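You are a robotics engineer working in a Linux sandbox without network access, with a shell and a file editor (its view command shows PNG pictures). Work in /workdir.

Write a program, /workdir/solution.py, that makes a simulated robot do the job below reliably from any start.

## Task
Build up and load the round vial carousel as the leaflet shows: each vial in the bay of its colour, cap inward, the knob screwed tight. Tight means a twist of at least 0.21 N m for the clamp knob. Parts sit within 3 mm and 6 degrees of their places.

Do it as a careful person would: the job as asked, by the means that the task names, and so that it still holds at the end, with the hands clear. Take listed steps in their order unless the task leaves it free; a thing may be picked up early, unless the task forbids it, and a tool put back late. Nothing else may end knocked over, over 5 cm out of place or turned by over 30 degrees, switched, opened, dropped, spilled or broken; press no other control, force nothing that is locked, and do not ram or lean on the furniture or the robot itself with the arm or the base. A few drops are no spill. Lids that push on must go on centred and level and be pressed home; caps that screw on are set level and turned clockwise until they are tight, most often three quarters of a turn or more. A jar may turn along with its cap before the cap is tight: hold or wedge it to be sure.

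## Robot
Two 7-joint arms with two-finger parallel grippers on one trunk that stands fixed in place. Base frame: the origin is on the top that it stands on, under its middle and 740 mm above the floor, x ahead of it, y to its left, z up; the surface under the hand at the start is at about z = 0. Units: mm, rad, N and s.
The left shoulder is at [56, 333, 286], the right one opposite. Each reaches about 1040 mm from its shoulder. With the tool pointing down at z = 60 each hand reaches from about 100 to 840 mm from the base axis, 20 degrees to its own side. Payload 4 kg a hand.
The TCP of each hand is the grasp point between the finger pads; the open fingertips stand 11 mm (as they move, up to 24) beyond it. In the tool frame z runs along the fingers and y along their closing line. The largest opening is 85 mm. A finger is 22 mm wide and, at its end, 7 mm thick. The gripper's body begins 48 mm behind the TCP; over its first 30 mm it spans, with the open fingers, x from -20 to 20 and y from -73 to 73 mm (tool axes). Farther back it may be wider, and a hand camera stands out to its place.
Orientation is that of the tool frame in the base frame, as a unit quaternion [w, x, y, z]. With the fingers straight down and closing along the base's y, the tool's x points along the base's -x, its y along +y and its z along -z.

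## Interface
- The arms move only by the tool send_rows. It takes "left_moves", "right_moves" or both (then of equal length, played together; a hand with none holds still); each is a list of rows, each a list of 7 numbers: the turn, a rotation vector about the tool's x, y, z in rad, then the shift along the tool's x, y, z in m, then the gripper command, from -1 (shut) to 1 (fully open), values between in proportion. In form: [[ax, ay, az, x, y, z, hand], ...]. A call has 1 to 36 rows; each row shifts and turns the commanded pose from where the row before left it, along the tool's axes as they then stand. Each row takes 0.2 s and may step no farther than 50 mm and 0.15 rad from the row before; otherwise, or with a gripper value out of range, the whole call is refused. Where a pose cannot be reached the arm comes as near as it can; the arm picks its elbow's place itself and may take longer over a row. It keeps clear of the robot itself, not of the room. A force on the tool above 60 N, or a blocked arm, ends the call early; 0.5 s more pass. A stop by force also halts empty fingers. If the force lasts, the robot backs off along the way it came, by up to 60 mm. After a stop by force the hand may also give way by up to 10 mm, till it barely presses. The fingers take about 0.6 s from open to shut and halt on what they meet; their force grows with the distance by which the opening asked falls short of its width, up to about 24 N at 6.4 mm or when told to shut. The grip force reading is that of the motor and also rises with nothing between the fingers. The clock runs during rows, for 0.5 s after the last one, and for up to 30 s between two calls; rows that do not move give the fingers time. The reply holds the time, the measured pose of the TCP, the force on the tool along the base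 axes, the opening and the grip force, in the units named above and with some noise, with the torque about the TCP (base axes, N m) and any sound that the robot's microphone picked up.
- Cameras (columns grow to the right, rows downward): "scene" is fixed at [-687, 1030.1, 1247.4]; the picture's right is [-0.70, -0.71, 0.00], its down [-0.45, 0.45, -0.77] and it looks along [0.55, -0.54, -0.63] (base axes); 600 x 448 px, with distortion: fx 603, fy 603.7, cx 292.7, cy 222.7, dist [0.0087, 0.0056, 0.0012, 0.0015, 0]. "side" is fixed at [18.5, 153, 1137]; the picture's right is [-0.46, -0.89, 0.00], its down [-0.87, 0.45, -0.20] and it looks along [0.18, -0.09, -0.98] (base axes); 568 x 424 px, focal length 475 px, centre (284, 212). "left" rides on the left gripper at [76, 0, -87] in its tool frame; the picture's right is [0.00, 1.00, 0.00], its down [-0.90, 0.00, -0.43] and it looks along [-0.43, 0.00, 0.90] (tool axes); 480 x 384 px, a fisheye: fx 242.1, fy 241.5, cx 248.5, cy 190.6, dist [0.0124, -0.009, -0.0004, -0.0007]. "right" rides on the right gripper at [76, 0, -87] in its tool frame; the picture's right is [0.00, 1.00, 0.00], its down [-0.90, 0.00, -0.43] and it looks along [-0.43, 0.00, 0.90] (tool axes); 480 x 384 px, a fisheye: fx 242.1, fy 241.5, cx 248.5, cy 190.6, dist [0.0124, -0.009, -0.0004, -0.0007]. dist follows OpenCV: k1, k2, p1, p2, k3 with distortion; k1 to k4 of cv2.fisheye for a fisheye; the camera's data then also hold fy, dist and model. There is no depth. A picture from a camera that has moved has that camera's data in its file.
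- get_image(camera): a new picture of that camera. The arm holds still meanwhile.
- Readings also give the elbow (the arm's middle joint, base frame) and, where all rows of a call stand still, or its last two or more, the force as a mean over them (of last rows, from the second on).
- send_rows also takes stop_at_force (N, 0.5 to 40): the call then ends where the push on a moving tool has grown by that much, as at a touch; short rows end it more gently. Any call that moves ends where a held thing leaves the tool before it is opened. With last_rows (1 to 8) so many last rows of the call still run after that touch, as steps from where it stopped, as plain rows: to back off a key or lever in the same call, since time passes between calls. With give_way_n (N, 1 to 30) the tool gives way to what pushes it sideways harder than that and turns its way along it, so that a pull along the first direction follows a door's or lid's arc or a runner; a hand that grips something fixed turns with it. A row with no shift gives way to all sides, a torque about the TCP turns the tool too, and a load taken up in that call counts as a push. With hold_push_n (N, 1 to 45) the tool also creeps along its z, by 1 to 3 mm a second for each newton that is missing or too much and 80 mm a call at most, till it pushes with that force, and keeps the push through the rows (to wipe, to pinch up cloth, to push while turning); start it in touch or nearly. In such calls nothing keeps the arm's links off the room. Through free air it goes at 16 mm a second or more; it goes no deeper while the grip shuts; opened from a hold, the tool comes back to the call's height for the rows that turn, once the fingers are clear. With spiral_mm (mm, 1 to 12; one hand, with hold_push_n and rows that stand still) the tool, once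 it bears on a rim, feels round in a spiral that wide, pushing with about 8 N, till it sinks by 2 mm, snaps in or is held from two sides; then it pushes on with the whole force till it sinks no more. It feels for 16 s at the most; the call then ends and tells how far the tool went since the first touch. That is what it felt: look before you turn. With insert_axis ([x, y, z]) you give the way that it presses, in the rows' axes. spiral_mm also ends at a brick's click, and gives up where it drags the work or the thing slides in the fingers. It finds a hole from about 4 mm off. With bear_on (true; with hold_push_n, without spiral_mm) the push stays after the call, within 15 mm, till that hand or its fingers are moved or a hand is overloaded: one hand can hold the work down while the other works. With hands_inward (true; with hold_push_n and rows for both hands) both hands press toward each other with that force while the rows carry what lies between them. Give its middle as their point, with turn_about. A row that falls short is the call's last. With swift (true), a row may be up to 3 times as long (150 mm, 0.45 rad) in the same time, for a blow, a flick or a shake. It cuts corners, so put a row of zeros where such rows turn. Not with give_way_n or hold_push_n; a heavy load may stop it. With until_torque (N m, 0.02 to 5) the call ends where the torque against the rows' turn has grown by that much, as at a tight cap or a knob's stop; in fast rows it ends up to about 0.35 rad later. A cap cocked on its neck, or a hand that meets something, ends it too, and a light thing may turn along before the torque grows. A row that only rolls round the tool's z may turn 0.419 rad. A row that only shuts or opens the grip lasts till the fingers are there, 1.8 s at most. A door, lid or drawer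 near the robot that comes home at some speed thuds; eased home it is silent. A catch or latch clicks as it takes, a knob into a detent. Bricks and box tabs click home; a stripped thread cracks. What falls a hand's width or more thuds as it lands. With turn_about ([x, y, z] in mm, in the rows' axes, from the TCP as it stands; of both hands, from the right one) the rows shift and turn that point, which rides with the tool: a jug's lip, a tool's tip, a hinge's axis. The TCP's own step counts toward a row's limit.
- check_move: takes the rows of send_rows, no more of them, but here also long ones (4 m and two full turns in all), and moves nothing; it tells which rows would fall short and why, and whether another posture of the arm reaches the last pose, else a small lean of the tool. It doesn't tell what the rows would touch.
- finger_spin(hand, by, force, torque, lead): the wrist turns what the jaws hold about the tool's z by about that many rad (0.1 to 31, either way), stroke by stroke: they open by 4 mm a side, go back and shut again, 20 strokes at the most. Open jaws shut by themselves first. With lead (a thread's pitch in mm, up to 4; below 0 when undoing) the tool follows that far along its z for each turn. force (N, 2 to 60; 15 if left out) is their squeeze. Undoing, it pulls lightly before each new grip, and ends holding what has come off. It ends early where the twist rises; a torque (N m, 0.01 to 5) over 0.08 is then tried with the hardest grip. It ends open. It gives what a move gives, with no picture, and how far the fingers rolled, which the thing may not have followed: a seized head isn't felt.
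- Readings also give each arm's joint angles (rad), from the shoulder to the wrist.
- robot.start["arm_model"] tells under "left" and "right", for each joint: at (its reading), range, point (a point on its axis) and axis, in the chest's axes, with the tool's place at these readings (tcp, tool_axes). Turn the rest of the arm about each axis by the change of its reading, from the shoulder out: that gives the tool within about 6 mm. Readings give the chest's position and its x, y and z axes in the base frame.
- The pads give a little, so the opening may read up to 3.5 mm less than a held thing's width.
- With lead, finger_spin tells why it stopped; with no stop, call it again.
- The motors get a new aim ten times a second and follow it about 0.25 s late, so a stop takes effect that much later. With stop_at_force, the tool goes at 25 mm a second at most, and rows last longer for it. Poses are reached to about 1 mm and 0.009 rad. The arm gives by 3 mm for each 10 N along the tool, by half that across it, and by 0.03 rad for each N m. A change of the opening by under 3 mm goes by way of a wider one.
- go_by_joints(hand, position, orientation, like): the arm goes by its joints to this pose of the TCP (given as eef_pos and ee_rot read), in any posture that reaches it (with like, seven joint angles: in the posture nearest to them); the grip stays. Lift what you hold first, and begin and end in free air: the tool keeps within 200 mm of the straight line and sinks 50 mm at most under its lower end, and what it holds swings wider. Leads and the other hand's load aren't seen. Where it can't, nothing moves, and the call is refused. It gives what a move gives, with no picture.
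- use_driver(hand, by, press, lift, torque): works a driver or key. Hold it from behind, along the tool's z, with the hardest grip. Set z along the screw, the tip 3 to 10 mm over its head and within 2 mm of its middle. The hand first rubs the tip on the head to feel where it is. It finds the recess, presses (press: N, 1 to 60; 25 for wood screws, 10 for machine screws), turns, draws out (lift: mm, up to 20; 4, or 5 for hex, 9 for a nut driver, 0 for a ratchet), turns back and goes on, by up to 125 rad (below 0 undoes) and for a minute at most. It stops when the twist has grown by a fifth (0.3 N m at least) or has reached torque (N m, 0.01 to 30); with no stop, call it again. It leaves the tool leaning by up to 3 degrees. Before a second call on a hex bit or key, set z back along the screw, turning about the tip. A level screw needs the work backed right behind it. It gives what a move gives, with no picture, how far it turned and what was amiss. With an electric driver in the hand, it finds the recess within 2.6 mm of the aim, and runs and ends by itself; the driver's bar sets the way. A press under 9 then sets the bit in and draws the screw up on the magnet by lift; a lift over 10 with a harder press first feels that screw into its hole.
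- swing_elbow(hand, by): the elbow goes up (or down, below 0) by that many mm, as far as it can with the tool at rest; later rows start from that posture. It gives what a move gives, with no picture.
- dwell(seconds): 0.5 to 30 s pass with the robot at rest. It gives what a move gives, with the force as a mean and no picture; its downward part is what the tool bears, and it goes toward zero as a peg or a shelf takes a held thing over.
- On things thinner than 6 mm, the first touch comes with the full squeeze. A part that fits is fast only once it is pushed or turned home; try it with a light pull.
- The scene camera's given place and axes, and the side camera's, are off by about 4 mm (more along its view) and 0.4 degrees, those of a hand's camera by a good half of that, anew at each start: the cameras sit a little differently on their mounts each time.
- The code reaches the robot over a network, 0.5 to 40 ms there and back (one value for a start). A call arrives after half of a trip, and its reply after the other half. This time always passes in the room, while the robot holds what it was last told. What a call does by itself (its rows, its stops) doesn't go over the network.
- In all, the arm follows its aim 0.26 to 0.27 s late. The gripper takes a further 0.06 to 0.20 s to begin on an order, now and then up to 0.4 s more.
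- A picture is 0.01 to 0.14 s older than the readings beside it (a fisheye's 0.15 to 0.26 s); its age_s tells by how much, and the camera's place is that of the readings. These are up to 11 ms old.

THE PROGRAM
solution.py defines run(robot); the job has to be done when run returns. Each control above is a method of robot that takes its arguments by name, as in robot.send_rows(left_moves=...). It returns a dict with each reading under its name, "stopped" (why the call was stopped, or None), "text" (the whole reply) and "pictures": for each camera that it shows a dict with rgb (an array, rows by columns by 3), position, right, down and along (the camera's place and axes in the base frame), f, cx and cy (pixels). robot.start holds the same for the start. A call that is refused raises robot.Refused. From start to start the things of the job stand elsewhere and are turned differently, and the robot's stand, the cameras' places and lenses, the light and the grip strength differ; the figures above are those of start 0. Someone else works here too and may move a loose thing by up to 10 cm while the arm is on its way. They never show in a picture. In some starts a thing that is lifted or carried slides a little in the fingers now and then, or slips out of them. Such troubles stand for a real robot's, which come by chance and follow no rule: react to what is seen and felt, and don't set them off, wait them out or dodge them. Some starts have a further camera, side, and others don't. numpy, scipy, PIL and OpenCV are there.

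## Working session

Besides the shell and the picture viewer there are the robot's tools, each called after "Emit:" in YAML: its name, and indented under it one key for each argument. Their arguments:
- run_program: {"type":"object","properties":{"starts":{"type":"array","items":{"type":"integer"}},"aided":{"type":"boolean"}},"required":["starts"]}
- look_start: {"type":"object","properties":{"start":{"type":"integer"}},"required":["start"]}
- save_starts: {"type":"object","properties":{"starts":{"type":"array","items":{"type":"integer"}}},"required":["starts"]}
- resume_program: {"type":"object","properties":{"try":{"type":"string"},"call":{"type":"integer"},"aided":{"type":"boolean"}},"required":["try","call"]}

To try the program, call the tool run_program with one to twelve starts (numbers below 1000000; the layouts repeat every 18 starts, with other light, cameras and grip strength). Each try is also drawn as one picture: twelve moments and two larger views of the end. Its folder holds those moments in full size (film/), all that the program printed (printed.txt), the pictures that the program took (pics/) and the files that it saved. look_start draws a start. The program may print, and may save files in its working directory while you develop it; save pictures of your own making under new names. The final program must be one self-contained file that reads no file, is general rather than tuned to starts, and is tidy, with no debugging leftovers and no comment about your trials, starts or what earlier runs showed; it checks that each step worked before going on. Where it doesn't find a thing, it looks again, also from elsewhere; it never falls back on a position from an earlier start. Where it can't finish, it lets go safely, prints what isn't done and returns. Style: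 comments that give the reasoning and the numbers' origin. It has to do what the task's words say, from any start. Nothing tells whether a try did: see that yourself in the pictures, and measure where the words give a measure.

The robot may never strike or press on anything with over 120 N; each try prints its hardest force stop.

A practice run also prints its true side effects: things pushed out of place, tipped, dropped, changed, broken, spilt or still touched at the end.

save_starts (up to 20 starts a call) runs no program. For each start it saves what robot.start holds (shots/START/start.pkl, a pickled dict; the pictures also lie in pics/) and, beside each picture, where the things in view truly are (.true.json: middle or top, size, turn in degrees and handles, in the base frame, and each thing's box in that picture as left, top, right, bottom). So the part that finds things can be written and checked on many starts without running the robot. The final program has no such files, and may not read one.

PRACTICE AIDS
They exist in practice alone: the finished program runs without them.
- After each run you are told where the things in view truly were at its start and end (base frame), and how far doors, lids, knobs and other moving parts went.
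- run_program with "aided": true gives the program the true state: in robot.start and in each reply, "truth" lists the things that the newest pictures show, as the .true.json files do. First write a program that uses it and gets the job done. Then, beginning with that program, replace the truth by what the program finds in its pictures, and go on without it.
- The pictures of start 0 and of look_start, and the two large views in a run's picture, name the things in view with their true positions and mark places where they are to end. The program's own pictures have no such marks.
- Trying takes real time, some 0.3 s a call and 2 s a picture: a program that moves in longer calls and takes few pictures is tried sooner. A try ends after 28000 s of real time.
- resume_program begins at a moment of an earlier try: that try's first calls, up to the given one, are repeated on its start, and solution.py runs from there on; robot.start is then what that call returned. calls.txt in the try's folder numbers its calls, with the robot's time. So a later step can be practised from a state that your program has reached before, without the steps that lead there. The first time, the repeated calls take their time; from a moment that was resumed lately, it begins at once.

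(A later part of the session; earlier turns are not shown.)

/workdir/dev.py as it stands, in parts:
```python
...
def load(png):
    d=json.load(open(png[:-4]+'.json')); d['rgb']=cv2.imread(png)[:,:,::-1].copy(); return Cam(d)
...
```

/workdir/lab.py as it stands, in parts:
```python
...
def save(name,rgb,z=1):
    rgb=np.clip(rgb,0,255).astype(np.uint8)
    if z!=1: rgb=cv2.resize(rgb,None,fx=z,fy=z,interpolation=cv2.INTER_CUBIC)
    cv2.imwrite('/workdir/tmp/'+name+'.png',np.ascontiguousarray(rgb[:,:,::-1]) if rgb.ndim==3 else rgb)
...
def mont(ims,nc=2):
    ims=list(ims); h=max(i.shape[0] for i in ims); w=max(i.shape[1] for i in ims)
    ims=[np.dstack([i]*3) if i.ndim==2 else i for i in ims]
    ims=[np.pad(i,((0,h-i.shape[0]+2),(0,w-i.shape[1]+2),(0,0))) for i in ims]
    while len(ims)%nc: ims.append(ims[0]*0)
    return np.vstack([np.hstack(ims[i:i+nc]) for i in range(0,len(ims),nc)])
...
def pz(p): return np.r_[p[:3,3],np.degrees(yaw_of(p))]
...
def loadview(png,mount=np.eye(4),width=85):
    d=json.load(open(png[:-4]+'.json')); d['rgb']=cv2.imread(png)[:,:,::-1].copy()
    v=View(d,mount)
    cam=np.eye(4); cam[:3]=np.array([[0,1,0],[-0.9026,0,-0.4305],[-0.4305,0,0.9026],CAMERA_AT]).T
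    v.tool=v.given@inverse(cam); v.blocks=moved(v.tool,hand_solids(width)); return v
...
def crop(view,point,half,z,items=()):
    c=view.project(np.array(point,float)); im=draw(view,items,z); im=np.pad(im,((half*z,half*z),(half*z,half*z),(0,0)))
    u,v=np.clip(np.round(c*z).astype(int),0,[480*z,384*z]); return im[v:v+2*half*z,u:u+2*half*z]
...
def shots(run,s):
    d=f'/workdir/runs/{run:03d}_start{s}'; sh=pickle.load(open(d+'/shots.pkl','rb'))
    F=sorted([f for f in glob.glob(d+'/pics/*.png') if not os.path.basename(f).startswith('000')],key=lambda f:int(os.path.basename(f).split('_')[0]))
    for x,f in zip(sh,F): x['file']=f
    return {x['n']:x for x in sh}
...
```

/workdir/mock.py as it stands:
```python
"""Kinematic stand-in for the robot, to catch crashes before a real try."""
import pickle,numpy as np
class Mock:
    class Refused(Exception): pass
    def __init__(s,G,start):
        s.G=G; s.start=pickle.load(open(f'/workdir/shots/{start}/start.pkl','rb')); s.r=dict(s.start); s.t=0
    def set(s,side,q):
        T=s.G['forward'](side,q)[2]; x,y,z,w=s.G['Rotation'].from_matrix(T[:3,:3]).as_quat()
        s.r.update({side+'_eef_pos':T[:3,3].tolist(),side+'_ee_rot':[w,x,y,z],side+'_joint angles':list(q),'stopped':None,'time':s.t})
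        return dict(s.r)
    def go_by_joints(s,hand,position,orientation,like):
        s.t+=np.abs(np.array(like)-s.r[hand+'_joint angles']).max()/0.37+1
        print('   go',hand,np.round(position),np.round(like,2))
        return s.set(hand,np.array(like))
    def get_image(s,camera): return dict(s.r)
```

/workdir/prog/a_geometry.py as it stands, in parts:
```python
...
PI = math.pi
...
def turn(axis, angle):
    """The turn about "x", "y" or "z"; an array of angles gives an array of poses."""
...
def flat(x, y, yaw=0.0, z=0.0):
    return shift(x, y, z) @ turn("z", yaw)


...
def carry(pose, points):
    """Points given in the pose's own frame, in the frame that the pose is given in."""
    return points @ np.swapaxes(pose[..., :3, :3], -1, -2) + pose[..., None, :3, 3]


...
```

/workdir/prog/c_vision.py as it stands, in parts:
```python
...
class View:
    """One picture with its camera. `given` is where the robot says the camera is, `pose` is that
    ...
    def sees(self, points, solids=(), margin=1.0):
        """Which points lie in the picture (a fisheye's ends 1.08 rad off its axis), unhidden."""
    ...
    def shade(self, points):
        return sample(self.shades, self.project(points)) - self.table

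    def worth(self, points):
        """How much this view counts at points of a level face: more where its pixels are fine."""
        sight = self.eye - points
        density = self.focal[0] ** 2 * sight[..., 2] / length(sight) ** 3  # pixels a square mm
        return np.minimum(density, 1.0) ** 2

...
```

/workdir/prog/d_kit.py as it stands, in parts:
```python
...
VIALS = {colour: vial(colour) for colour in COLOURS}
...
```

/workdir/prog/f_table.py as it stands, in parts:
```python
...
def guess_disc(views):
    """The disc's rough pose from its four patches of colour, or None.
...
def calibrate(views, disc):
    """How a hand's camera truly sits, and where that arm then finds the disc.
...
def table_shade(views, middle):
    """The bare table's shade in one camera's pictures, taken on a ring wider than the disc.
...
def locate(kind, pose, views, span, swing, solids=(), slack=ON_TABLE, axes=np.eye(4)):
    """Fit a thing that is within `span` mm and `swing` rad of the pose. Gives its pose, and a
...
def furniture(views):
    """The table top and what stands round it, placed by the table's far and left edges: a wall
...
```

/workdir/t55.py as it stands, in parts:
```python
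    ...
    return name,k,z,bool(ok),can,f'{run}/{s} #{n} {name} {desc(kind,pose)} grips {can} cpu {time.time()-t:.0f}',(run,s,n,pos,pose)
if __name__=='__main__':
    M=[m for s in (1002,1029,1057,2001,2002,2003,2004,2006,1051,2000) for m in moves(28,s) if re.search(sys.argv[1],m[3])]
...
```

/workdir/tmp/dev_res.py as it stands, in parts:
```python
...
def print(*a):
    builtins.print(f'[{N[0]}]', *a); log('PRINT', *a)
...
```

Emit:
run_program:
  starts: [3001,3002,3003,3004,3005,3006,3007,3008,3009,3010,3011,3012]

```text
start 3001: the program ran to its end; ended at 1826 s after 834 calls; force stops 0; side effects: none; picture: runs/030_start3001/film.png
truly, at the start (base frame, mm): bay fin middle [196.0, 355.0, 22.0], turned -89.0 degrees; bay fin middle [230.0, 356.0, 22.0], turned -89.0 degrees; bay fin middle [264.0, 357.0, 22.0], turned -89.0 degrees; bay fin middle [298.0, 357.0, 22.0], turned -89.0 degrees; bay fin middle [332.0, 358.0, 22.0], turned -89.0 degrees; bay fin middle [366.0, 358.0, 22.0], turned -89.0 degrees; bay fin middle [400.0, 359.0, 22.0], turned -89.0 degrees; bay fin middle [434.0, 359.0, 22.0], turned -89.0 degrees; end stop middle [165.0, 259.0, 17.0], turned -25.0 degrees; end stop middle [438.0, 246.0, 17.0], turned 127.0 degrees; end stop middle [379.0, 251.0, 17.0], turned 31.0 degrees; end stop middle [495.0, 319.0, 17.0], turned -90.0 degrees; orange cap vial middle [274.0, -274.0, 27.0], turned 161.0 degrees; purple cap vial middle [177.0, -241.0, 27.0], turned -19.0 degrees; teal cap vial middle [321.0, -291.0, 27.0], turned 161.0 degrees; pink cap vial middle [224.0, -257.0, 27.0], turned -19.0 degrees
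truly, at the end (base frame, mm): bay fin middle [255.0, 96.0, 38.0], turned 179.0 degrees; bay fin middle [254.0, 30.0, 38.0], turned 179.0 degrees; bay fin middle [388.0, 161.0, 38.0], turned 89.0 degrees; bay fin middle [321.0, 162.0, 38.0], turned 89.0 degrees; bay fin middle [319.0, -36.0, 38.0], turned -91.0 degrees; bay fin middle [385.0, -37.0, 38.0], turned -91.0 degrees; bay fin middle [451.0, 29.0, 38.0], turned -1.0 degrees; bay fin middle [453.0, 94.0, 38.0], turned -1.0 degrees; end stop middle [351.0, -67.0, 38.0], turned -91.0 degrees; end stop middle [483.0, 60.0, 38.0], turned 179.0 degrees; end stop middle [223.0, 65.0, 38.0], turned 179.0 degrees; end stop middle [355.0, 193.0, 38.0], turned -91.0 degrees; orange cap vial middle [351.0, -28.0, 39.0], turned -1.0 degrees; purple cap vial middle [444.0, 62.0, 39.0], turned -91.0 degrees; teal cap vial middle [355.0, 154.0, 39.0], turned 179.0 degrees; pink cap vial middle [262.0, 65.0, 39.0], turned -91.0 degrees
The carousel is loaded and its knob is tight.

start 3002: the program ran to its end; ended at 1802 s after 827 calls; force stops 0; side effects: none; picture: runs/030_start3002/film.png
truly, at the start (base frame, mm): bay fin middle [233.0, 356.0, 22.0], turned -90.0 degrees; bay fin middle [267.0, 356.0, 22.0], turned -90.0 degrees; bay fin middle [301.0, 356.0, 22.0], turned -90.0 degrees; bay fin middle [335.0, 356.0, 22.0], turned -90.0 degrees; bay fin middle [369.0, 356.0, 22.0], turned -90.0 degrees; bay fin middle [403.0, 356.0, 22.0], turned -90.0 degrees; bay fin middle [437.0, 356.0, 22.0], turned -90.0 degrees; bay fin middle [471.0, 356.0, 22.0], turned -90.0 degrees; end stop middle [211.0, 249.0, 17.0], turned 100.0 degrees; end stop middle [91.0, 98.0, 17.0], turned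 123.0 degrees; end stop middle [353.0, 275.0, 17.0], turned -102.0 degrees; end stop middle [577.0, 380.0, 17.0], turned -151.0 degrees; orange cap vial middle [266.0, -281.0, 27.0], turned 171.0 degrees; purple cap vial middle [165.0, -266.0, 27.0], turned -8.0 degrees; teal cap vial middle [316.0, -289.0, 27.0], turned 171.0 degrees; pink cap vial middle [215.0, -273.0, 27.0], turned -8.0 degrees
truly, at the end (base frame, mm): bay fin middle [252.0, 92.0, 38.0], turned -178.0 degrees; bay fin middle [253.0, 26.0, 38.0], turned -178.0 degrees; bay fin middle [383.0, 163.0, 38.0], turned 92.0 degrees; bay fin middle [315.0, 161.0, 38.0], turned 92.0 degrees; bay fin middle [320.0, -37.0, 38.0], turned -88.0 degrees; bay fin middle [388.0, -35.0, 38.0], turned -88.0 degrees; bay fin middle [451.0, 33.0, 38.0], turned 2.0 degrees; bay fin middle [450.0, 99.0, 38.0], turned 2.0 degrees; end stop middle [221.0, 60.0, 38.0], turned -178.0 degrees; end stop middle [355.0, -67.0, 38.0], turned -89.0 degrees; end stop middle [482.0, 66.0, 38.0], turned -178.0 degrees; end stop middle [348.0, 193.0, 38.0], turned 92.0 degrees; orange cap vial middle [354.0, -28.0, 39.0], turned 2.0 degrees; purple cap vial middle [443.0, 66.0, 39.0], turned -88.0 degrees; teal cap vial middle [350.0, 154.0, 39.0], turned -178.0 degrees; pink cap vial middle [261.0, 60.0, 39.0], turned 92.0 degrees
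The carousel is loaded and its knob is tight.

start 3003: the program ran to its end; ended at 1776 s after 834 calls; force stops 0; side effects: none; picture: runs/030_start3003/film.png
truly, at the start (base frame, mm): bay fin middle [233.0, 456.0, 22.0], turned -90.0 degrees; bay fin middle [267.0, 456.0, 22.0], turned -90.0 degrees; bay fin middle [301.0, 456.0, 22.0], turned -90.0 degrees; bay fin middle [335.0, 456.0, 22.0], turned -90.0 degrees; bay fin middle [369.0, 456.0, 22.0], turned -90.0 degrees; bay fin middle [403.0, 456.0, 22.0], turned -90.0 degrees; bay fin middle [437.0, 456.0, 22.0], turned -90.0 degrees; bay fin middle [471.0, 456.0, 22.0], turned -90.0 degrees; end stop middle [157.0, 404.0, 17.0], turned 104.0 degrees; end stop middle [134.0, 197.0, 17.0], turned -132.0 degrees; end stop middle [309.0, 352.0, 17.0], turned -117.0 degrees; end stop middle [423.0, 377.0, 17.0], turned 68.0 degrees; orange cap vial middle [255.0, -154.0, 27.0], turned -158.0 degrees; purple cap vial middle [160.0, -192.0, 27.0], turned 22.0 degrees; teal cap vial middle [302.0, -136.0, 27.0], turned -158.0 degrees; pink cap vial middle [207.0, -173.0, 27.0], turned 22.0 degrees
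truly, at the end (base frame, mm): bay fin middle [254.0, 195.0, 38.0], turned 180.0 degrees; bay fin middle [254.0, 131.0, 38.0], turned 180.0 degrees; bay fin middle [320.0, 262.0, 38.0], turned 90.0 degrees; bay fin middle [387.0, 261.0, 38.0], turned 90.0 degrees; bay fin middle [321.0, 64.0, 38.0], turned -90.0 degrees; bay fin middle [384.0, 64.0, 38.0], turned -90.0 degrees; bay fin middle [452.0, 128.0, 38.0], turned 0.0 degrees; bay fin middle [453.0, 196.0, 38.0], turned 0.0 degrees; end stop middle [354.0, 293.0, 38.0], turned 90.0 degrees; end stop middle [223.0, 163.0, 38.0], turned 0.0 degrees; end stop middle [353.0, 33.0, 38.0], turned 90.0 degrees; end stop middle [483.0, 162.0, 38.0], turned 0.0 degrees; orange cap vial middle [352.0, 72.0, 39.0], turned 0.0 degrees; purple cap vial middle [444.0, 163.0, 39.0], turned -90.0 degrees; teal cap vial middle [353.0, 253.0, 39.0], turned 180.0 degrees; pink cap vial middle [262.0, 163.0, 39.0], turned 90.0 degrees
Trouble: the knob is no longer in its place
The carousel is loaded and its knob is tight.

start 3004: the program ran to its end; ended at 1888 s after 864 calls; force stops 0; side effects: none; picture: runs/030_start3004/film.png
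truly, at the start (base frame, mm): bay fin middle [233.0, 356.0, 22.0], turned -90.0 degrees; bay fin middle [267.0, 356.0, 22.0], turned -90.0 degrees; bay fin middle [301.0, 356.0, 22.0], turned -90.0 degrees; bay fin middle [335.0, 356.0, 22.0], turned -90.0 degrees; bay fin middle [369.0, 356.0, 22.0], turned -90.0 degrees; bay fin middle [403.0, 356.0, 22.0], turned -90.0 degrees; bay fin middle [437.0, 356.0, 22.0], turned -90.0 degrees; bay fin middle [471.0, 356.0, 22.0], turned -90.0 degrees; end stop middle [136.0, 189.0, 17.0], turned 129.0 degrees; end stop middle [551.0, 366.0, 17.0], turned 144.0 degrees; end stop middle [366.0, 266.0, 17.0], turned 60.0 degrees; end stop middle [450.0, 290.0, 17.0], turned -91.0 degrees; orange cap vial middle [317.0, -271.0, 27.0], turned -180.0 degrees; purple cap vial middle [215.0, -272.0, 27.0], turned 0.0 degrees; teal cap vial middle [367.0, -271.0, 27.0], turned -180.0 degrees; pink cap vial middle [265.0, -272.0, 27.0], turned 0.0 degrees
truly, at the end (base frame, mm): bay fin middle [253.0, 97.0, 38.0], turned 180.0 degrees; bay fin middle [253.0, 30.0, 38.0], turned 180.0 degrees; bay fin middle [386.0, 163.0, 38.0], turned 90.0 degrees; bay fin middle [318.0, 163.0, 38.0], turned 90.0 degrees; bay fin middle [318.0, -35.0, 38.0], turned -90.0 degrees; bay fin middle [384.0, -35.0, 38.0], turned -90.0 degrees; bay fin middle [450.0, 30.0, 38.0], turned 0.0 degrees; bay fin middle [450.0, 96.0, 38.0], turned 0.0 degrees; end stop middle [350.0, -67.0, 38.0], turned 90.0 degrees; end stop middle [482.0, 63.0, 38.0], turned 180.0 degrees; end stop middle [221.0, 65.0, 38.0], turned 180.0 degrees; end stop middle [353.0, 194.0, 38.0], turned -90.0 degrees; orange cap vial middle [350.0, -27.0, 39.0], turned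 0.0 degrees; purple cap vial middle [442.0, 64.0, 39.0], turned -90.0 degrees; teal cap vial middle [353.0, 155.0, 39.0], turned 180.0 degrees; pink cap vial middle [261.0, 65.0, 39.0], turned 90.0 degrees
Trouble: the knob could not be lifted
The carousel is loaded and its knob is tight.

start 3005: the program ran to its end; ended at 2015 s after 881 calls; force stops 0; side effects: none; picture: runs/030_start3005/film.png
truly, at the start (base frame, mm): bay fin middle [238.0, 351.0, 22.0], turned -92.0 degrees; bay fin middle [272.0, 350.0, 22.0], turned -92.0 degrees; bay fin middle [306.0, 349.0, 22.0], turned -92.0 degrees; bay fin middle [340.0, 347.0, 22.0], turned -92.0 degrees; bay fin middle [374.0, 346.0, 22.0], turned -92.0 degrees; bay fin middle [408.0, 344.0, 22.0], turned -92.0 degrees; bay fin middle [442.0, 343.0, 22.0], turned -92.0 degrees; bay fin middle [476.0, 342.0, 22.0], turned -92.0 degrees; end stop middle [153.0, -24.0, 17.0], turned -153.0 degrees; end stop middle [289.0, 246.0, 17.0], turned -137.0 degrees; end stop middle [433.0, 248.0, 17.0], turned -67.0 degrees; end stop middle [586.0, 376.0, 17.0], turned 130.0 degrees; orange cap vial middle [270.0, -177.0, 27.0], turned 157.0 degrees; purple cap vial middle [176.0, -137.0, 27.0], turned -23.0 degrees; teal cap vial middle [316.0, -196.0, 27.0], turned 157.0 degrees; pink cap vial middle [222.0, -156.0, 27.0], turned -23.0 degrees
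truly, at the end (base frame, mm): bay fin middle [252.0, 97.0, 38.0], turned 180.0 degrees; bay fin middle [253.0, 29.0, 38.0], turned 180.0 degrees; bay fin middle [384.0, 162.0, 38.0], turned 90.0 degrees; bay fin middle [319.0, 162.0, 38.0], turned 90.0 degrees; bay fin middle [317.0, -36.0, 38.0], turned -90.0 degrees; bay fin middle [385.0, -36.0, 38.0], turned -90.0 degrees; bay fin middle [450.0, 29.0, 38.0], turned 0.0 degrees; bay fin middle [450.0, 96.0, 38.0], turned 0.0 degrees; end stop middle [351.0, -67.0, 38.0], turned 90.0 degrees; end stop middle [222.0, 64.0, 38.0], turned 0.0 degrees; end stop middle [482.0, 62.0, 38.0], turned 0.0 degrees; end stop middle [352.0, 193.0, 38.0], turned 90.0 degrees; orange cap vial middle [351.0, -28.0, 39.0], turned 0.0 degrees; purple cap vial middle [442.0, 63.0, 39.0], turned -90.0 degrees; teal cap vial middle [353.0, 153.0, 39.0], turned 180.0 degrees; pink cap vial middle [260.0, 63.0, 39.0], turned 90.0 degrees
Trouble: the fin could not be lifted
Trouble: the collar is no longer in its place
The carousel is loaded and its knob is tight.

start 3006: the program ran to its end; ended at 2280 s after 975 calls; force stops 0; side effects: none; picture: runs/030_start3006/film.png
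truly, at the start (base frame, mm): bay fin middle [232.0, 361.0, 22.0], turned -91.0 degrees; bay fin middle [266.0, 360.0, 22.0], turned -91.0 degrees; bay fin middle [300.0, 360.0, 22.0], turned -91.0 degrees; bay fin middle [334.0, 360.0, 22.0], turned -91.0 degrees; bay fin middle [368.0, 359.0, 22.0], turned -91.0 degrees; bay fin middle [402.0, 359.0, 22.0], turned -91.0 degrees; bay fin middle [436.0, 358.0, 22.0], turned -91.0 degrees; bay fin middle [470.0, 358.0, 22.0], turned -91.0 degrees; end stop middle [159.0, 86.0, 17.0], turned 151.0 degrees; end stop middle [330.0, 270.0, 17.0], turned 22.0 degrees; end stop middle [583.0, 383.0, 17.0], turned 68.0 degrees; end stop middle [144.0, 258.0, 17.0], turned 120.0 degrees; orange cap vial middle [272.0, -244.0, 27.0], turned 156.0 degrees; purple cap vial middle [179.0, -202.0, 27.0], turned -24.0 degrees; teal cap vial middle [318.0, -264.0, 27.0], turned 156.0 degrees; pink cap vial middle [225.0, -222.0, 27.0], turned -24.0 degrees
truly, at the end (base frame, mm): bay fin middle [253.0, 97.0, 38.0], turned 179.0 degrees; bay fin middle [253.0, 32.0, 38.0], turned 179.0 degrees; bay fin middle [387.0, 161.0, 38.0], turned 89.0 degrees; bay fin middle [320.0, 163.0, 38.0], turned 89.0 degrees; bay fin middle [316.0, -35.0, 38.0], turned -91.0 degrees; bay fin middle [384.0, -36.0, 38.0], turned -91.0 degrees; bay fin middle [451.0, 29.0, 38.0], turned -1.0 degrees; bay fin middle [451.0, 95.0, 38.0], turned -1.0 degrees; end stop middle [349.0, -67.0, 38.0], turned -91.0 degrees; end stop middle [354.0, 194.0, 38.0], turned 89.0 degrees; end stop middle [482.0, 61.0, 38.0], turned 179.0 degrees; end stop middle [221.0, 66.0, 38.0], turned 179.0 degrees; orange cap vial middle [350.0, -28.0, 39.0], turned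 -1.0 degrees; purple cap vial middle [443.0, 63.0, 39.0], turned -91.0 degrees; teal cap vial middle [354.0, 154.0, 39.0], turned 178.0 degrees; pink cap vial middle [225.0, -222.0, 27.0], turned -24.0 degrees
Giving up: no pink vial was found
Not done: pink vial, collar, spider, knob.

start 3007: the program ran to its end; ended at 1737 s after 823 calls; force stops 0; side effects: none; picture: runs/030_start3007/film.png
truly, at the start (base frame, mm): bay fin middle [233.0, 356.0, 22.0], turned -90.0 degrees; bay fin middle [267.0, 356.0, 22.0], turned -90.0 degrees; bay fin middle [301.0, 356.0, 22.0], turned -90.0 degrees; bay fin middle [335.0, 356.0, 22.0], turned -90.0 degrees; bay fin middle [369.0, 356.0, 22.0], turned -90.0 degrees; bay fin middle [403.0, 356.0, 22.0], turned -90.0 degrees; bay fin middle [437.0, 356.0, 22.0], turned -90.0 degrees; bay fin middle [471.0, 356.0, 22.0], turned -90.0 degrees; end stop middle [114.0, 207.0, 17.0], turned -8.0 degrees; end stop middle [319.0, 252.0, 17.0], turned -26.0 degrees; end stop middle [542.0, 356.0, 17.0], turned 28.0 degrees; end stop middle [373.0, 255.0, 17.0], turned -16.0 degrees; orange cap vial middle [302.0, -273.0, 27.0], turned -176.0 degrees; purple cap vial middle [200.0, -279.0, 27.0], turned 4.0 degrees; teal cap vial middle [352.0, -269.0, 27.0], turned -176.0 degrees; pink cap vial middle [250.0, -276.0, 27.0], turned 4.0 degrees
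truly, at the end (base frame, mm): bay fin middle [251.0, 94.0, 38.0], turned -179.0 degrees; bay fin middle [252.0, 28.0, 38.0], turned -179.0 degrees; bay fin middle [381.0, 163.0, 38.0], turned 91.0 degrees; bay fin middle [316.0, 161.0, 38.0], turned 91.0 degrees; bay fin middle [318.0, -36.0, 38.0], turned -89.0 degrees; bay fin middle [386.0, -35.0, 38.0], turned -89.0 degrees; bay fin middle [450.0, 31.0, 38.0], turned 1.0 degrees; bay fin middle [449.0, 99.0, 38.0], turned 1.0 degrees; end stop middle [352.0, -67.0, 38.0], turned 91.0 degrees; end stop middle [220.0, 61.0, 38.0], turned 1.0 degrees; end stop middle [349.0, 193.0, 38.0], turned -89.0 degrees; end stop middle [481.0, 65.0, 38.0], turned -179.0 degrees; orange cap vial middle [351.0, -28.0, 39.0], turned 1.0 degrees; purple cap vial middle [442.0, 64.0, 39.0], turned 91.0 degrees; teal cap vial middle [348.0, 154.0, 39.0], turned 1.0 degrees; pink cap vial middle [260.0, 61.0, 39.0], turned -89.0 degrees
The carousel is loaded and its knob is tight.

start 3008: the program ran to its end; ended at 1642 s after 811 calls; force stops 0; side effects: none; picture: runs/030_start3008/film.png
truly, at the start (base frame, mm): bay fin middle [233.0, 437.0, 22.0], turned -88.0 degrees; bay fin middle [267.0, 439.0, 22.0], turned -88.0 degrees; bay fin middle [301.0, 440.0, 22.0], turned -88.0 degrees; bay fin middle [335.0, 442.0, 22.0], turned -88.0 degrees; bay fin middle [369.0, 443.0, 22.0], turned -88.0 degrees; bay fin middle [403.0, 445.0, 22.0], turned -88.0 degrees; bay fin middle [437.0, 446.0, 22.0], turned -88.0 degrees; bay fin middle [471.0, 447.0, 22.0], turned -88.0 degrees; end stop middle [543.0, 451.0, 17.0], turned -161.0 degrees; end stop middle [398.0, 346.0, 17.0], turned 84.0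 degrees; end stop middle [133.0, 422.0, 17.0], turned -117.0 degrees; end stop middle [495.0, 355.0, 17.0], turned -82.0 degrees; orange cap vial middle [271.0, -145.0, 27.0], turned 161.0 degrees; purple cap vial middle [174.0, -111.0, 27.0], turned -19.0 degrees; teal cap vial middle [318.0, -162.0, 27.0], turned 161.0 degrees; pink cap vial middle [221.0, -128.0, 27.0], turned -19.0 degrees
truly, at the end (base frame, mm): bay fin middle [253.0, 198.0, 38.0], turned 180.0 degrees; bay fin middle [319.0, 262.0, 38.0], turned 90.0 degrees; bay fin middle [252.0, 130.0, 38.0], turned 180.0 degrees; bay fin middle [386.0, 263.0, 38.0], turned 90.0 degrees; bay fin middle [319.0, 65.0, 38.0], turned -90.0 degrees; bay fin middle [384.0, 64.0, 38.0], turned -90.0 degrees; bay fin middle [450.0, 129.0, 38.0], turned 0.0 degrees; bay fin middle [451.0, 197.0, 38.0], turned 0.0 degrees; end stop middle [353.0, 294.0, 38.0], turned -90.0 degrees; end stop middle [481.0, 162.0, 38.0], turned 0.0 degrees; end stop middle [221.0, 164.0, 38.0], turned 180.0 degrees; end stop middle [350.0, 33.0, 38.0], turned 90.0 degrees; orange cap vial middle [350.0, 73.0, 39.0], turned 0.0 degrees; purple cap vial middle [442.0, 164.0, 39.0], turned -90.0 degrees; teal cap vial middle [352.0, 255.0, 39.0], turned 180.0 degrees; pink cap vial middle [260.0, 164.0, 39.0], turned 90.0 degrees
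Trouble: go_by_joints was refused: it found no way there; nothing moved
The carousel is loaded and its knob is tight.

start 3009: the program ran to its end; ended at 1842 s after 865 calls; force stops 0; side effects: none; picture: runs/030_start3009/film.png
truly, at the start (base frame, mm): bay fin middle [233.0, 406.0, 22.0], turned -90.0 degrees; bay fin middle [267.0, 406.0, 22.0], turned -90.0 degrees; bay fin middle [301.0, 406.0, 22.0], turned -90.0 degrees; bay fin middle [335.0, 406.0, 22.0], turned -90.0 degrees; bay fin middle [369.0, 406.0, 22.0], turned -90.0 degrees; bay fin middle [403.0, 406.0, 22.0], turned -90.0 degrees; bay fin middle [437.0, 406.0, 22.0], turned -90.0 degrees; bay fin middle [471.0, 406.0, 22.0], turned -90.0 degrees; end stop middle [83.0, 63.0, 17.0], turned -48.0 degrees; end stop middle [44.0, 198.0, 17.0], turned 113.0 degrees; end stop middle [617.0, 399.0, 17.0], turned -92.0 degrees; end stop middle [452.0, 311.0, 17.0], turned -119.0 degrees; orange cap vial middle [337.0, -190.0, 27.0], turned 170.0 degrees; purple cap vial middle [237.0, -172.0, 27.0], turned -10.0 degrees; teal cap vial middle [386.0, -199.0, 27.0], turned 170.0 degrees; pink cap vial middle [286.0, -181.0, 27.0], turned -10.0 degrees
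truly, at the end (base frame, mm): bay fin middle [253.0, 146.0, 38.0], turned 180.0 degrees; bay fin middle [319.0, 212.0, 38.0], turned 90.0 degrees; bay fin middle [253.0, 79.0, 38.0], turned 180.0 degrees; bay fin middle [387.0, 212.0, 38.0], turned 90.0 degrees; bay fin middle [319.0, 14.0, 38.0], turned -90.0 degrees; bay fin middle [385.0, 14.0, 38.0], turned -90.0 degrees; bay fin middle [451.0, 78.0, 38.0], turned 0.0 degrees; bay fin middle [451.0, 144.0, 38.0], turned 0.0 degrees; end stop middle [222.0, 114.0, 38.0], turned 180.0 degrees; end stop middle [351.0, -18.0, 38.0], turned 90.0 degrees; end stop middle [482.0, 112.0, 38.0], turned 180.0 degrees; end stop middle [353.0, 243.0, 38.0], turned -90.0 degrees; orange cap vial middle [351.0, 22.0, 39.0], turned 0.0 degrees; purple cap vial middle [443.0, 113.0, 39.0], turned -90.0 degrees; teal cap vial middle [353.0, 204.0, 39.0], turned 180.0 degrees; pink cap vial middle [261.0, 113.0, 39.0], turned 90.0 degrees
The carousel is loaded and its knob is tight.

start 3010: the program ran to its end; ended at 1811 s after 840 calls; force stops 0; side effects: none; picture: runs/030_start3010/film.png
truly, at the start (base frame, mm): bay fin middle [207.0, 358.0, 22.0], turned -91.0 degrees; bay fin middle [241.0, 358.0, 22.0], turned -91.0 degrees; bay fin middle [275.0, 357.0, 22.0], turned -91.0 degrees; bay fin middle [309.0, 356.0, 22.0], turned -91.0 degrees; bay fin middle [343.0, 356.0, 22.0], turned -91.0 degrees; bay fin middle [377.0, 355.0, 22.0], turned -91.0 degrees; bay fin middle [411.0, 355.0, 22.0], turned -91.0 degrees; bay fin middle [445.0, 354.0, 22.0], turned -91.0 degrees; end stop middle [83.0, 95.0, 17.0], turned -157.0 degrees; end stop middle [402.0, 259.0, 17.0], turned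 -70.0 degrees; end stop middle [157.0, 158.0, 17.0], turned 62.0 degrees; end stop middle [475.0, 265.0, 17.0], turned 156.0 degrees; orange cap vial middle [300.0, -262.0, 27.0], turned -162.0 degrees; purple cap vial middle [202.0, -293.0, 27.0], turned 18.0 degrees; teal cap vial middle [347.0, -247.0, 27.0], turned -162.0 degrees; pink cap vial middle [250.0, -278.0, 27.0], turned 18.0 degrees
truly, at the end (base frame, mm): bay fin middle [252.0, 100.0, 38.0], turned 179.0 degrees; bay fin middle [251.0, 32.0, 38.0], turned 179.0 degrees; bay fin middle [387.0, 162.0, 38.0], turned 89.0 degrees; bay fin middle [319.0, 163.0, 38.0], turned 89.0 degrees; bay fin middle [314.0, -35.0, 38.0], turned -91.0 degrees; bay fin middle [382.0, -36.0, 38.0], turned -91.0 degrees; bay fin middle [449.0, 27.0, 38.0], turned -1.0 degrees; bay fin middle [450.0, 95.0, 38.0], turned -1.0 degrees; end stop middle [347.0, -67.0, 38.0], turned 89.0 degrees; end stop middle [354.0, 193.0, 38.0], turned 89.0 degrees; end stop middle [221.0, 67.0, 38.0], turned 179.0 degrees; end stop middle [481.0, 60.0, 38.0], turned 179.0 degrees; orange cap vial middle [348.0, -28.0, 39.0], turned -1.0 degrees; purple cap vial middle [442.0, 62.0, 39.0], turned -91.0 degrees; teal cap vial middle [354.0, 154.0, 39.0], turned 179.0 degrees; pink cap vial middle [260.0, 65.0, 39.0], turned 89.0 degrees
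Trouble: the spider is no longer in its place
The carousel is loaded and its knob is tight.

start 3011: the program ran to its end; ended at 2249 s after 954 calls; force stops 0; side effects: none; picture: runs/030_start3011/film.png
truly, at the start (base frame, mm): bay fin middle [205.0, 345.0, 22.0], turned -92.0 degrees; bay fin middle [239.0, 344.0, 22.0], turned -92.0 degrees; bay fin middle [273.0, 343.0, 22.0], turned -92.0 degrees; bay fin middle [307.0, 341.0, 22.0], turned -92.0 degrees; bay fin middle [341.0, 340.0, 22.0], turned -92.0 degrees; bay fin middle [375.0, 339.0, 22.0], turned -92.0 degrees; bay fin middle [409.0, 338.0, 22.0], turned -92.0 degrees; bay fin middle [443.0, 337.0, 22.0], turned -92.0 degrees; end stop middle [162.0, 134.0, 17.0], turned -6.0 degrees; end stop middle [564.0, 325.0, 17.0], turned 42.0 degrees; end stop middle [451.0, 232.0, 17.0], turned -91.0 degrees; end stop middle [534.0, 277.0, 17.0], turned -89.0 degrees; orange cap vial middle [341.0, -221.0, 27.0], turned -172.0 degrees; purple cap vial middle [240.0, -235.0, 27.0], turned 8.0 degrees; teal cap vial middle [391.0, -215.0, 27.0], turned -172.0 degrees; pink cap vial middle [289.0, -228.0, 27.0], turned 8.0 degrees
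truly, at the end (base frame, mm): bay fin middle [253.0, 98.0, 38.0], turned 180.0 degrees; bay fin middle [254.0, 31.0, 38.0], turned 179.0 degrees; bay fin middle [388.0, 162.0, 38.0], turned 89.0 degrees; bay fin middle [320.0, 163.0, 38.0], turned 89.0 degrees; bay fin middle [318.0, -36.0, 38.0], turned -91.0 degrees; bay fin middle [385.0, -36.0, 38.0], turned -91.0 degrees; bay fin middle [451.0, 29.0, 38.0], turned -1.0 degrees; bay fin middle [452.0, 95.0, 38.0], turned -1.0 degrees; end stop middle [351.0, -67.0, 38.0], turned 89.0 degrees; end stop middle [222.0, 65.0, 38.0], turned -1.0 degrees; end stop middle [483.0, 62.0, 38.0], turned 0.0 degrees; end stop middle [354.0, 194.0, 38.0], turned 90.0 degrees; orange cap vial middle [351.0, -28.0, 39.0], turned -1.0 degrees; purple cap vial middle [444.0, 63.0, 39.0], turned -91.0 degrees; teal cap vial middle [354.0, 154.0, 39.0], turned 180.0 degrees; pink cap vial middle [290.0, -228.0, 27.0], turned 8.0 degrees
Giving up: no pink vial was found
Not done: pink vial, collar, spider, knob.

start 3012: the program ran to its end; ended at 1813 s after 853 calls; force stops 0; side effects: none; picture: runs/030_start3012/film.png
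truly, at the start (base frame, mm): bay fin middle [235.0, 355.0, 22.0], turned -91.0 degrees; bay fin middle [269.0, 354.0, 22.0], turned -91.0 degrees; bay fin middle [303.0, 353.0, 22.0], turned -91.0 degrees; bay fin middle [337.0, 353.0, 22.0], turned -91.0 degrees; bay fin middle [371.0, 352.0, 22.0], turned -91.0 degrees; bay fin middle [405.0, 351.0, 22.0], turned -91.0 degrees; bay fin middle [439.0, 351.0, 22.0], turned -91.0 degrees; bay fin middle [473.0, 350.0, 22.0], turned -91.0 degrees; end stop middle [266.0, 251.0, 17.0], turned 32.0 degrees; end stop middle [345.0, 252.0, 17.0], turned 142.0 degrees; end stop middle [146.0, 87.0, 17.0], turned -108.0 degrees; end stop middle [463.0, 249.0, 17.0], turned -51.0 degrees; orange cap vial middle [335.0, -267.0, 27.0], turned -176.0 degrees; purple cap vial middle [233.0, -274.0, 27.0], turned 4.0 degrees; teal cap vial middle [385.0, -264.0, 27.0], turned -176.0 degrees; pink cap vial middle [283.0, -271.0, 27.0], turned 4.0 degrees
truly, at the end (base frame, mm): bay fin middle [252.0, 93.0, 38.0], turned -178.0 degrees; bay fin middle [254.0, 26.0, 38.0], turned -178.0 degrees; bay fin middle [380.0, 163.0, 38.0], turned 92.0 degrees; bay fin middle [314.0, 161.0, 38.0], turned 92.0 degrees; bay fin middle [321.0, -37.0, 38.0], turned -88.0 degrees; bay fin middle [388.0, -34.0, 38.0], turned -88.0 degrees; bay fin middle [452.0, 33.0, 38.0], turned 2.0 degrees; bay fin middle [449.0, 100.0, 38.0], turned 2.0 degrees; end stop middle [356.0, -67.0, 38.0], turned -88.0 degrees; end stop middle [222.0, 59.0, 38.0], turned -178.0 degrees; end stop middle [347.0, 193.0, 38.0], turned -88.0 degrees; end stop middle [481.0, 68.0, 38.0], turned -178.0 degrees; orange cap vial middle [354.0, -27.0, 39.0], turned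 2.0 degrees; purple cap vial middle [442.0, 66.0, 39.0], turned -88.0 degrees; teal cap vial middle [348.0, 154.0, 39.0], turned -178.0 degrees; pink cap vial middle [262.0, 59.0, 39.0], turned 92.0 degrees
Trouble: the spider is no longer in its place
The carousel is loaded and its knob is tight.
```

```bash
cd /workdir; ls runs/030_start3006/ runs/030_start3006/pics | head -50; cat runs/030_start3006/pics/$(ls runs/030_start3006/pics | grep json | sed -n 6p); sed -n 20,49p lab.py
```

```text
runs/030_start3006/:
calls.txt
film
film.png
pics
printed.txt
solution.py

runs/030_start3006/pics:
000_left.json
000_left.png
000_right.json
000_right.png
000_scene.json
000_scene.png
000_side.json
000_side.png
006_right.json
006_right.png
010_right.json
010_right.png
014_right.json
014_right.png
017_right.json
017_right.png
021_right.json
021_right.png
025_right.json
025_right.png
028_right.json
028_right.png
036_left.json
036_left.png
040_left.json
040_left.png
043_left.json
043_left.png
047_left.json
047_left.png
051_left.json
051_left.png
055_left.json
055_left.png
058_left.json
058_left.png
062_left.json
062_left.png
065_left.json
065_left.png
069_left.json
{"position": [464.7, -111.8, 323.7], "right": [0.39, 0.9208, -0.0001], "down": [0.832, -0.3524, 0.4286], "along": [0.3946, -0.1673, -0.9035], "f": 242.1, "cx": 248.5, "cy": 190.6, "fy": 241.5, "dist": [0.0124, -0.009, -0.0004, -0.0007], "model": "fisheye", "age_s": 0.226}    if cal:
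        if not os.path.exists(cache):
            pickle.dump({side:calibrate(V[side],d['disc']) for side in MIRROR},open(cache,'wb'))
        C=pickle.load(open(cache,'rb'))
        for side in MIRROR:
            for v in V[side]: v.pose=v.given@C[side][0]
            t=table_shade(V[side],C[side][1])
            for v in V[side]: v.table=t
        return V,C['left'][1],d
    return V,d['disc'],d
def things(s):
    out={}
    for f in glob.glob(f'/workdir/shots/{s}/pics/*.true.json'):
        for t in json.load(open(f))['things']: out[(t['name'],tuple(t['centre']))]=t
    return list(out.values())
def pz(p): return np.r_[p[:3,3],np.degrees(yaw_of(p))]
def draw(view,items,z=2):
    im=cv2.resize(np.clip(view.image,0,255).astype(np.uint8),None,fx=z,fy=z,interpolation=cv2.INTER_CUBIC)
    for rows,pose,*solids in items:
        r=visible(rows,pose,view,*solids)
        for p in view.project(carry(pose,r[:,:3])): cv2.circle(im,tuple(np.round(((p+0.5)*z-0.5)*8).astype(int)),5,(255,255,0),-1,cv2.LINE_AA,3)
    return im
def loadview(png,mount=np.eye(4),width=85):
    d=json.load(open(png[:-4]+'.json')); d['rgb']=cv2.imread(png)[:,:,::-1].copy()
    v=View(d,mount)
    cam=np.eye(4); cam[:3]=np.array([[0,1,0],[-0.9026,0,-0.4305],[-0.4305,0,0.9026],CAMERA_AT]).T
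    v.tool=v.given@inverse(cam); v.blocks=moved(v.tool,hand_solids(width)); return v
def pics(run,cam='*',s='*'):
    d=glob.glob(f'/workdir/runs/{run:03d}_start{s}')[0]
    return [f for f in sorted(glob.glob(f'{d}/pics/*_{cam}.png')) if not os.path.basename(f).startswith('000')]
```

```bash
cd /workdir && export OMP_NUM_THREADS=1 OPENBLAS_NUM_THREADS=1; cat > t56.py <<'EOF'
# rebuild the survey of any run from its pictures
from lab import *
from multiprocessing import Pool
def rebuilt(d):
    f='/workdir/tmp/sv_'+os.path.basename(d)+'.pkl'
    P=[p for p in sorted(glob.glob(d+'/pics/*.png'),key=lambda p:int(os.path.basename(p).split('_')[0])) if not os.path.basename(p).startswith('000')]
    sides=[os.path.basename(p)[:-4].split('_')[1] for p in P]; k=sides.index('left')
    V={'right':[loadview(p) for p in P[:k]],'left':[loadview(p) for p,s in list(zip(P,sides))[k:k+7] if s=='left']}
    if not os.path.exists(f):
        start={}
        for p in glob.glob(d+'/pics/000_*.png'):
            j=json.load(open(p[:-4]+'.json')); j['rgb']=cv2.imread(p)[:,:,::-1].copy(); start[p]=j
        S=[View(j) for j in start.values()]; disc=guess_disc(S); C={}
        for side in ('right','left'):
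            m,disc=calibrate(V[side],disc); C[side]=m
        for v in S: v.table=table_shade([v],disc)
        pickle.dump((C,disc,furniture(S)),open(f,'wb'))
    C,disc,fur=pickle.load(open(f,'rb'))
    for side in V:
        for v in V[side]: v.pose=v.given@C[side]; v.side=side
        t=table_shade(V[side],disc)
        for v in V[side]: v.table=t
    return V['right']+V['left'],disc,fur,P,C
if __name__=='__main__':
    ims=[]
    for s,xy,yaw in ((3006,(225,-222),-114),(3011,(289,-228),-82)):
        V,disc,fur,P,C=rebuilt(f'/workdir/runs/030_start{s}'); kind=VIALS['pink']; print(s,pz(disc),V[0].table,V[-1].table,'want',kind.shade,kind.leeway)
        pose=flat(*xy,np.radians(yaw),12); marks=carry(pose,np.array(kind.patch,float))
        for v in V:
            if v.sees(marks).all(): print(v.side,v.worth(marks).mean().round(3),v.shade(marks).mean(0)); ims+=[crop(v,(*xy,27),60,3)]*(v.worth(marks).mean()>0.02)
        for fl in (0,PI):
            p,r=locate(kind,pose@turn('z',fl),V,6,0.1); print(pz(p),r)
    save('a',mont(ims,4))
EOF
python3 t56.py
```

```text
3006 [351.92  62.53   0.     0.02] [-0.05  0.06  4.66] [-0.12  0.11  4.77] want (np.float64(0.6399999999999999), np.float64(0.145), 0) (np.float64(0.22399999999999995), np.float64(0.2), 1.5)
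right 0.186 [ 0.67  0.15 -0.12]Traceback (most recent call last):
  File "/workdir/t56.py", line 30, in <module>
    if v.sees(marks).all(): print(v.side,v.worth(marks).mean().round(3),v.shade(marks).mean(0)); ims+=[crop(v,(*xy,27),60,3)]*(v.worth(marks).mean()>0.02)
                                                                                                      ~~~~~~~~~~~~~~~~~~~~~~~^^~~~~~~~~~~~~~~~~~~~~~~~~~~~
TypeError: can't multiply sequence by non-int of type 'numpy.bool'
```

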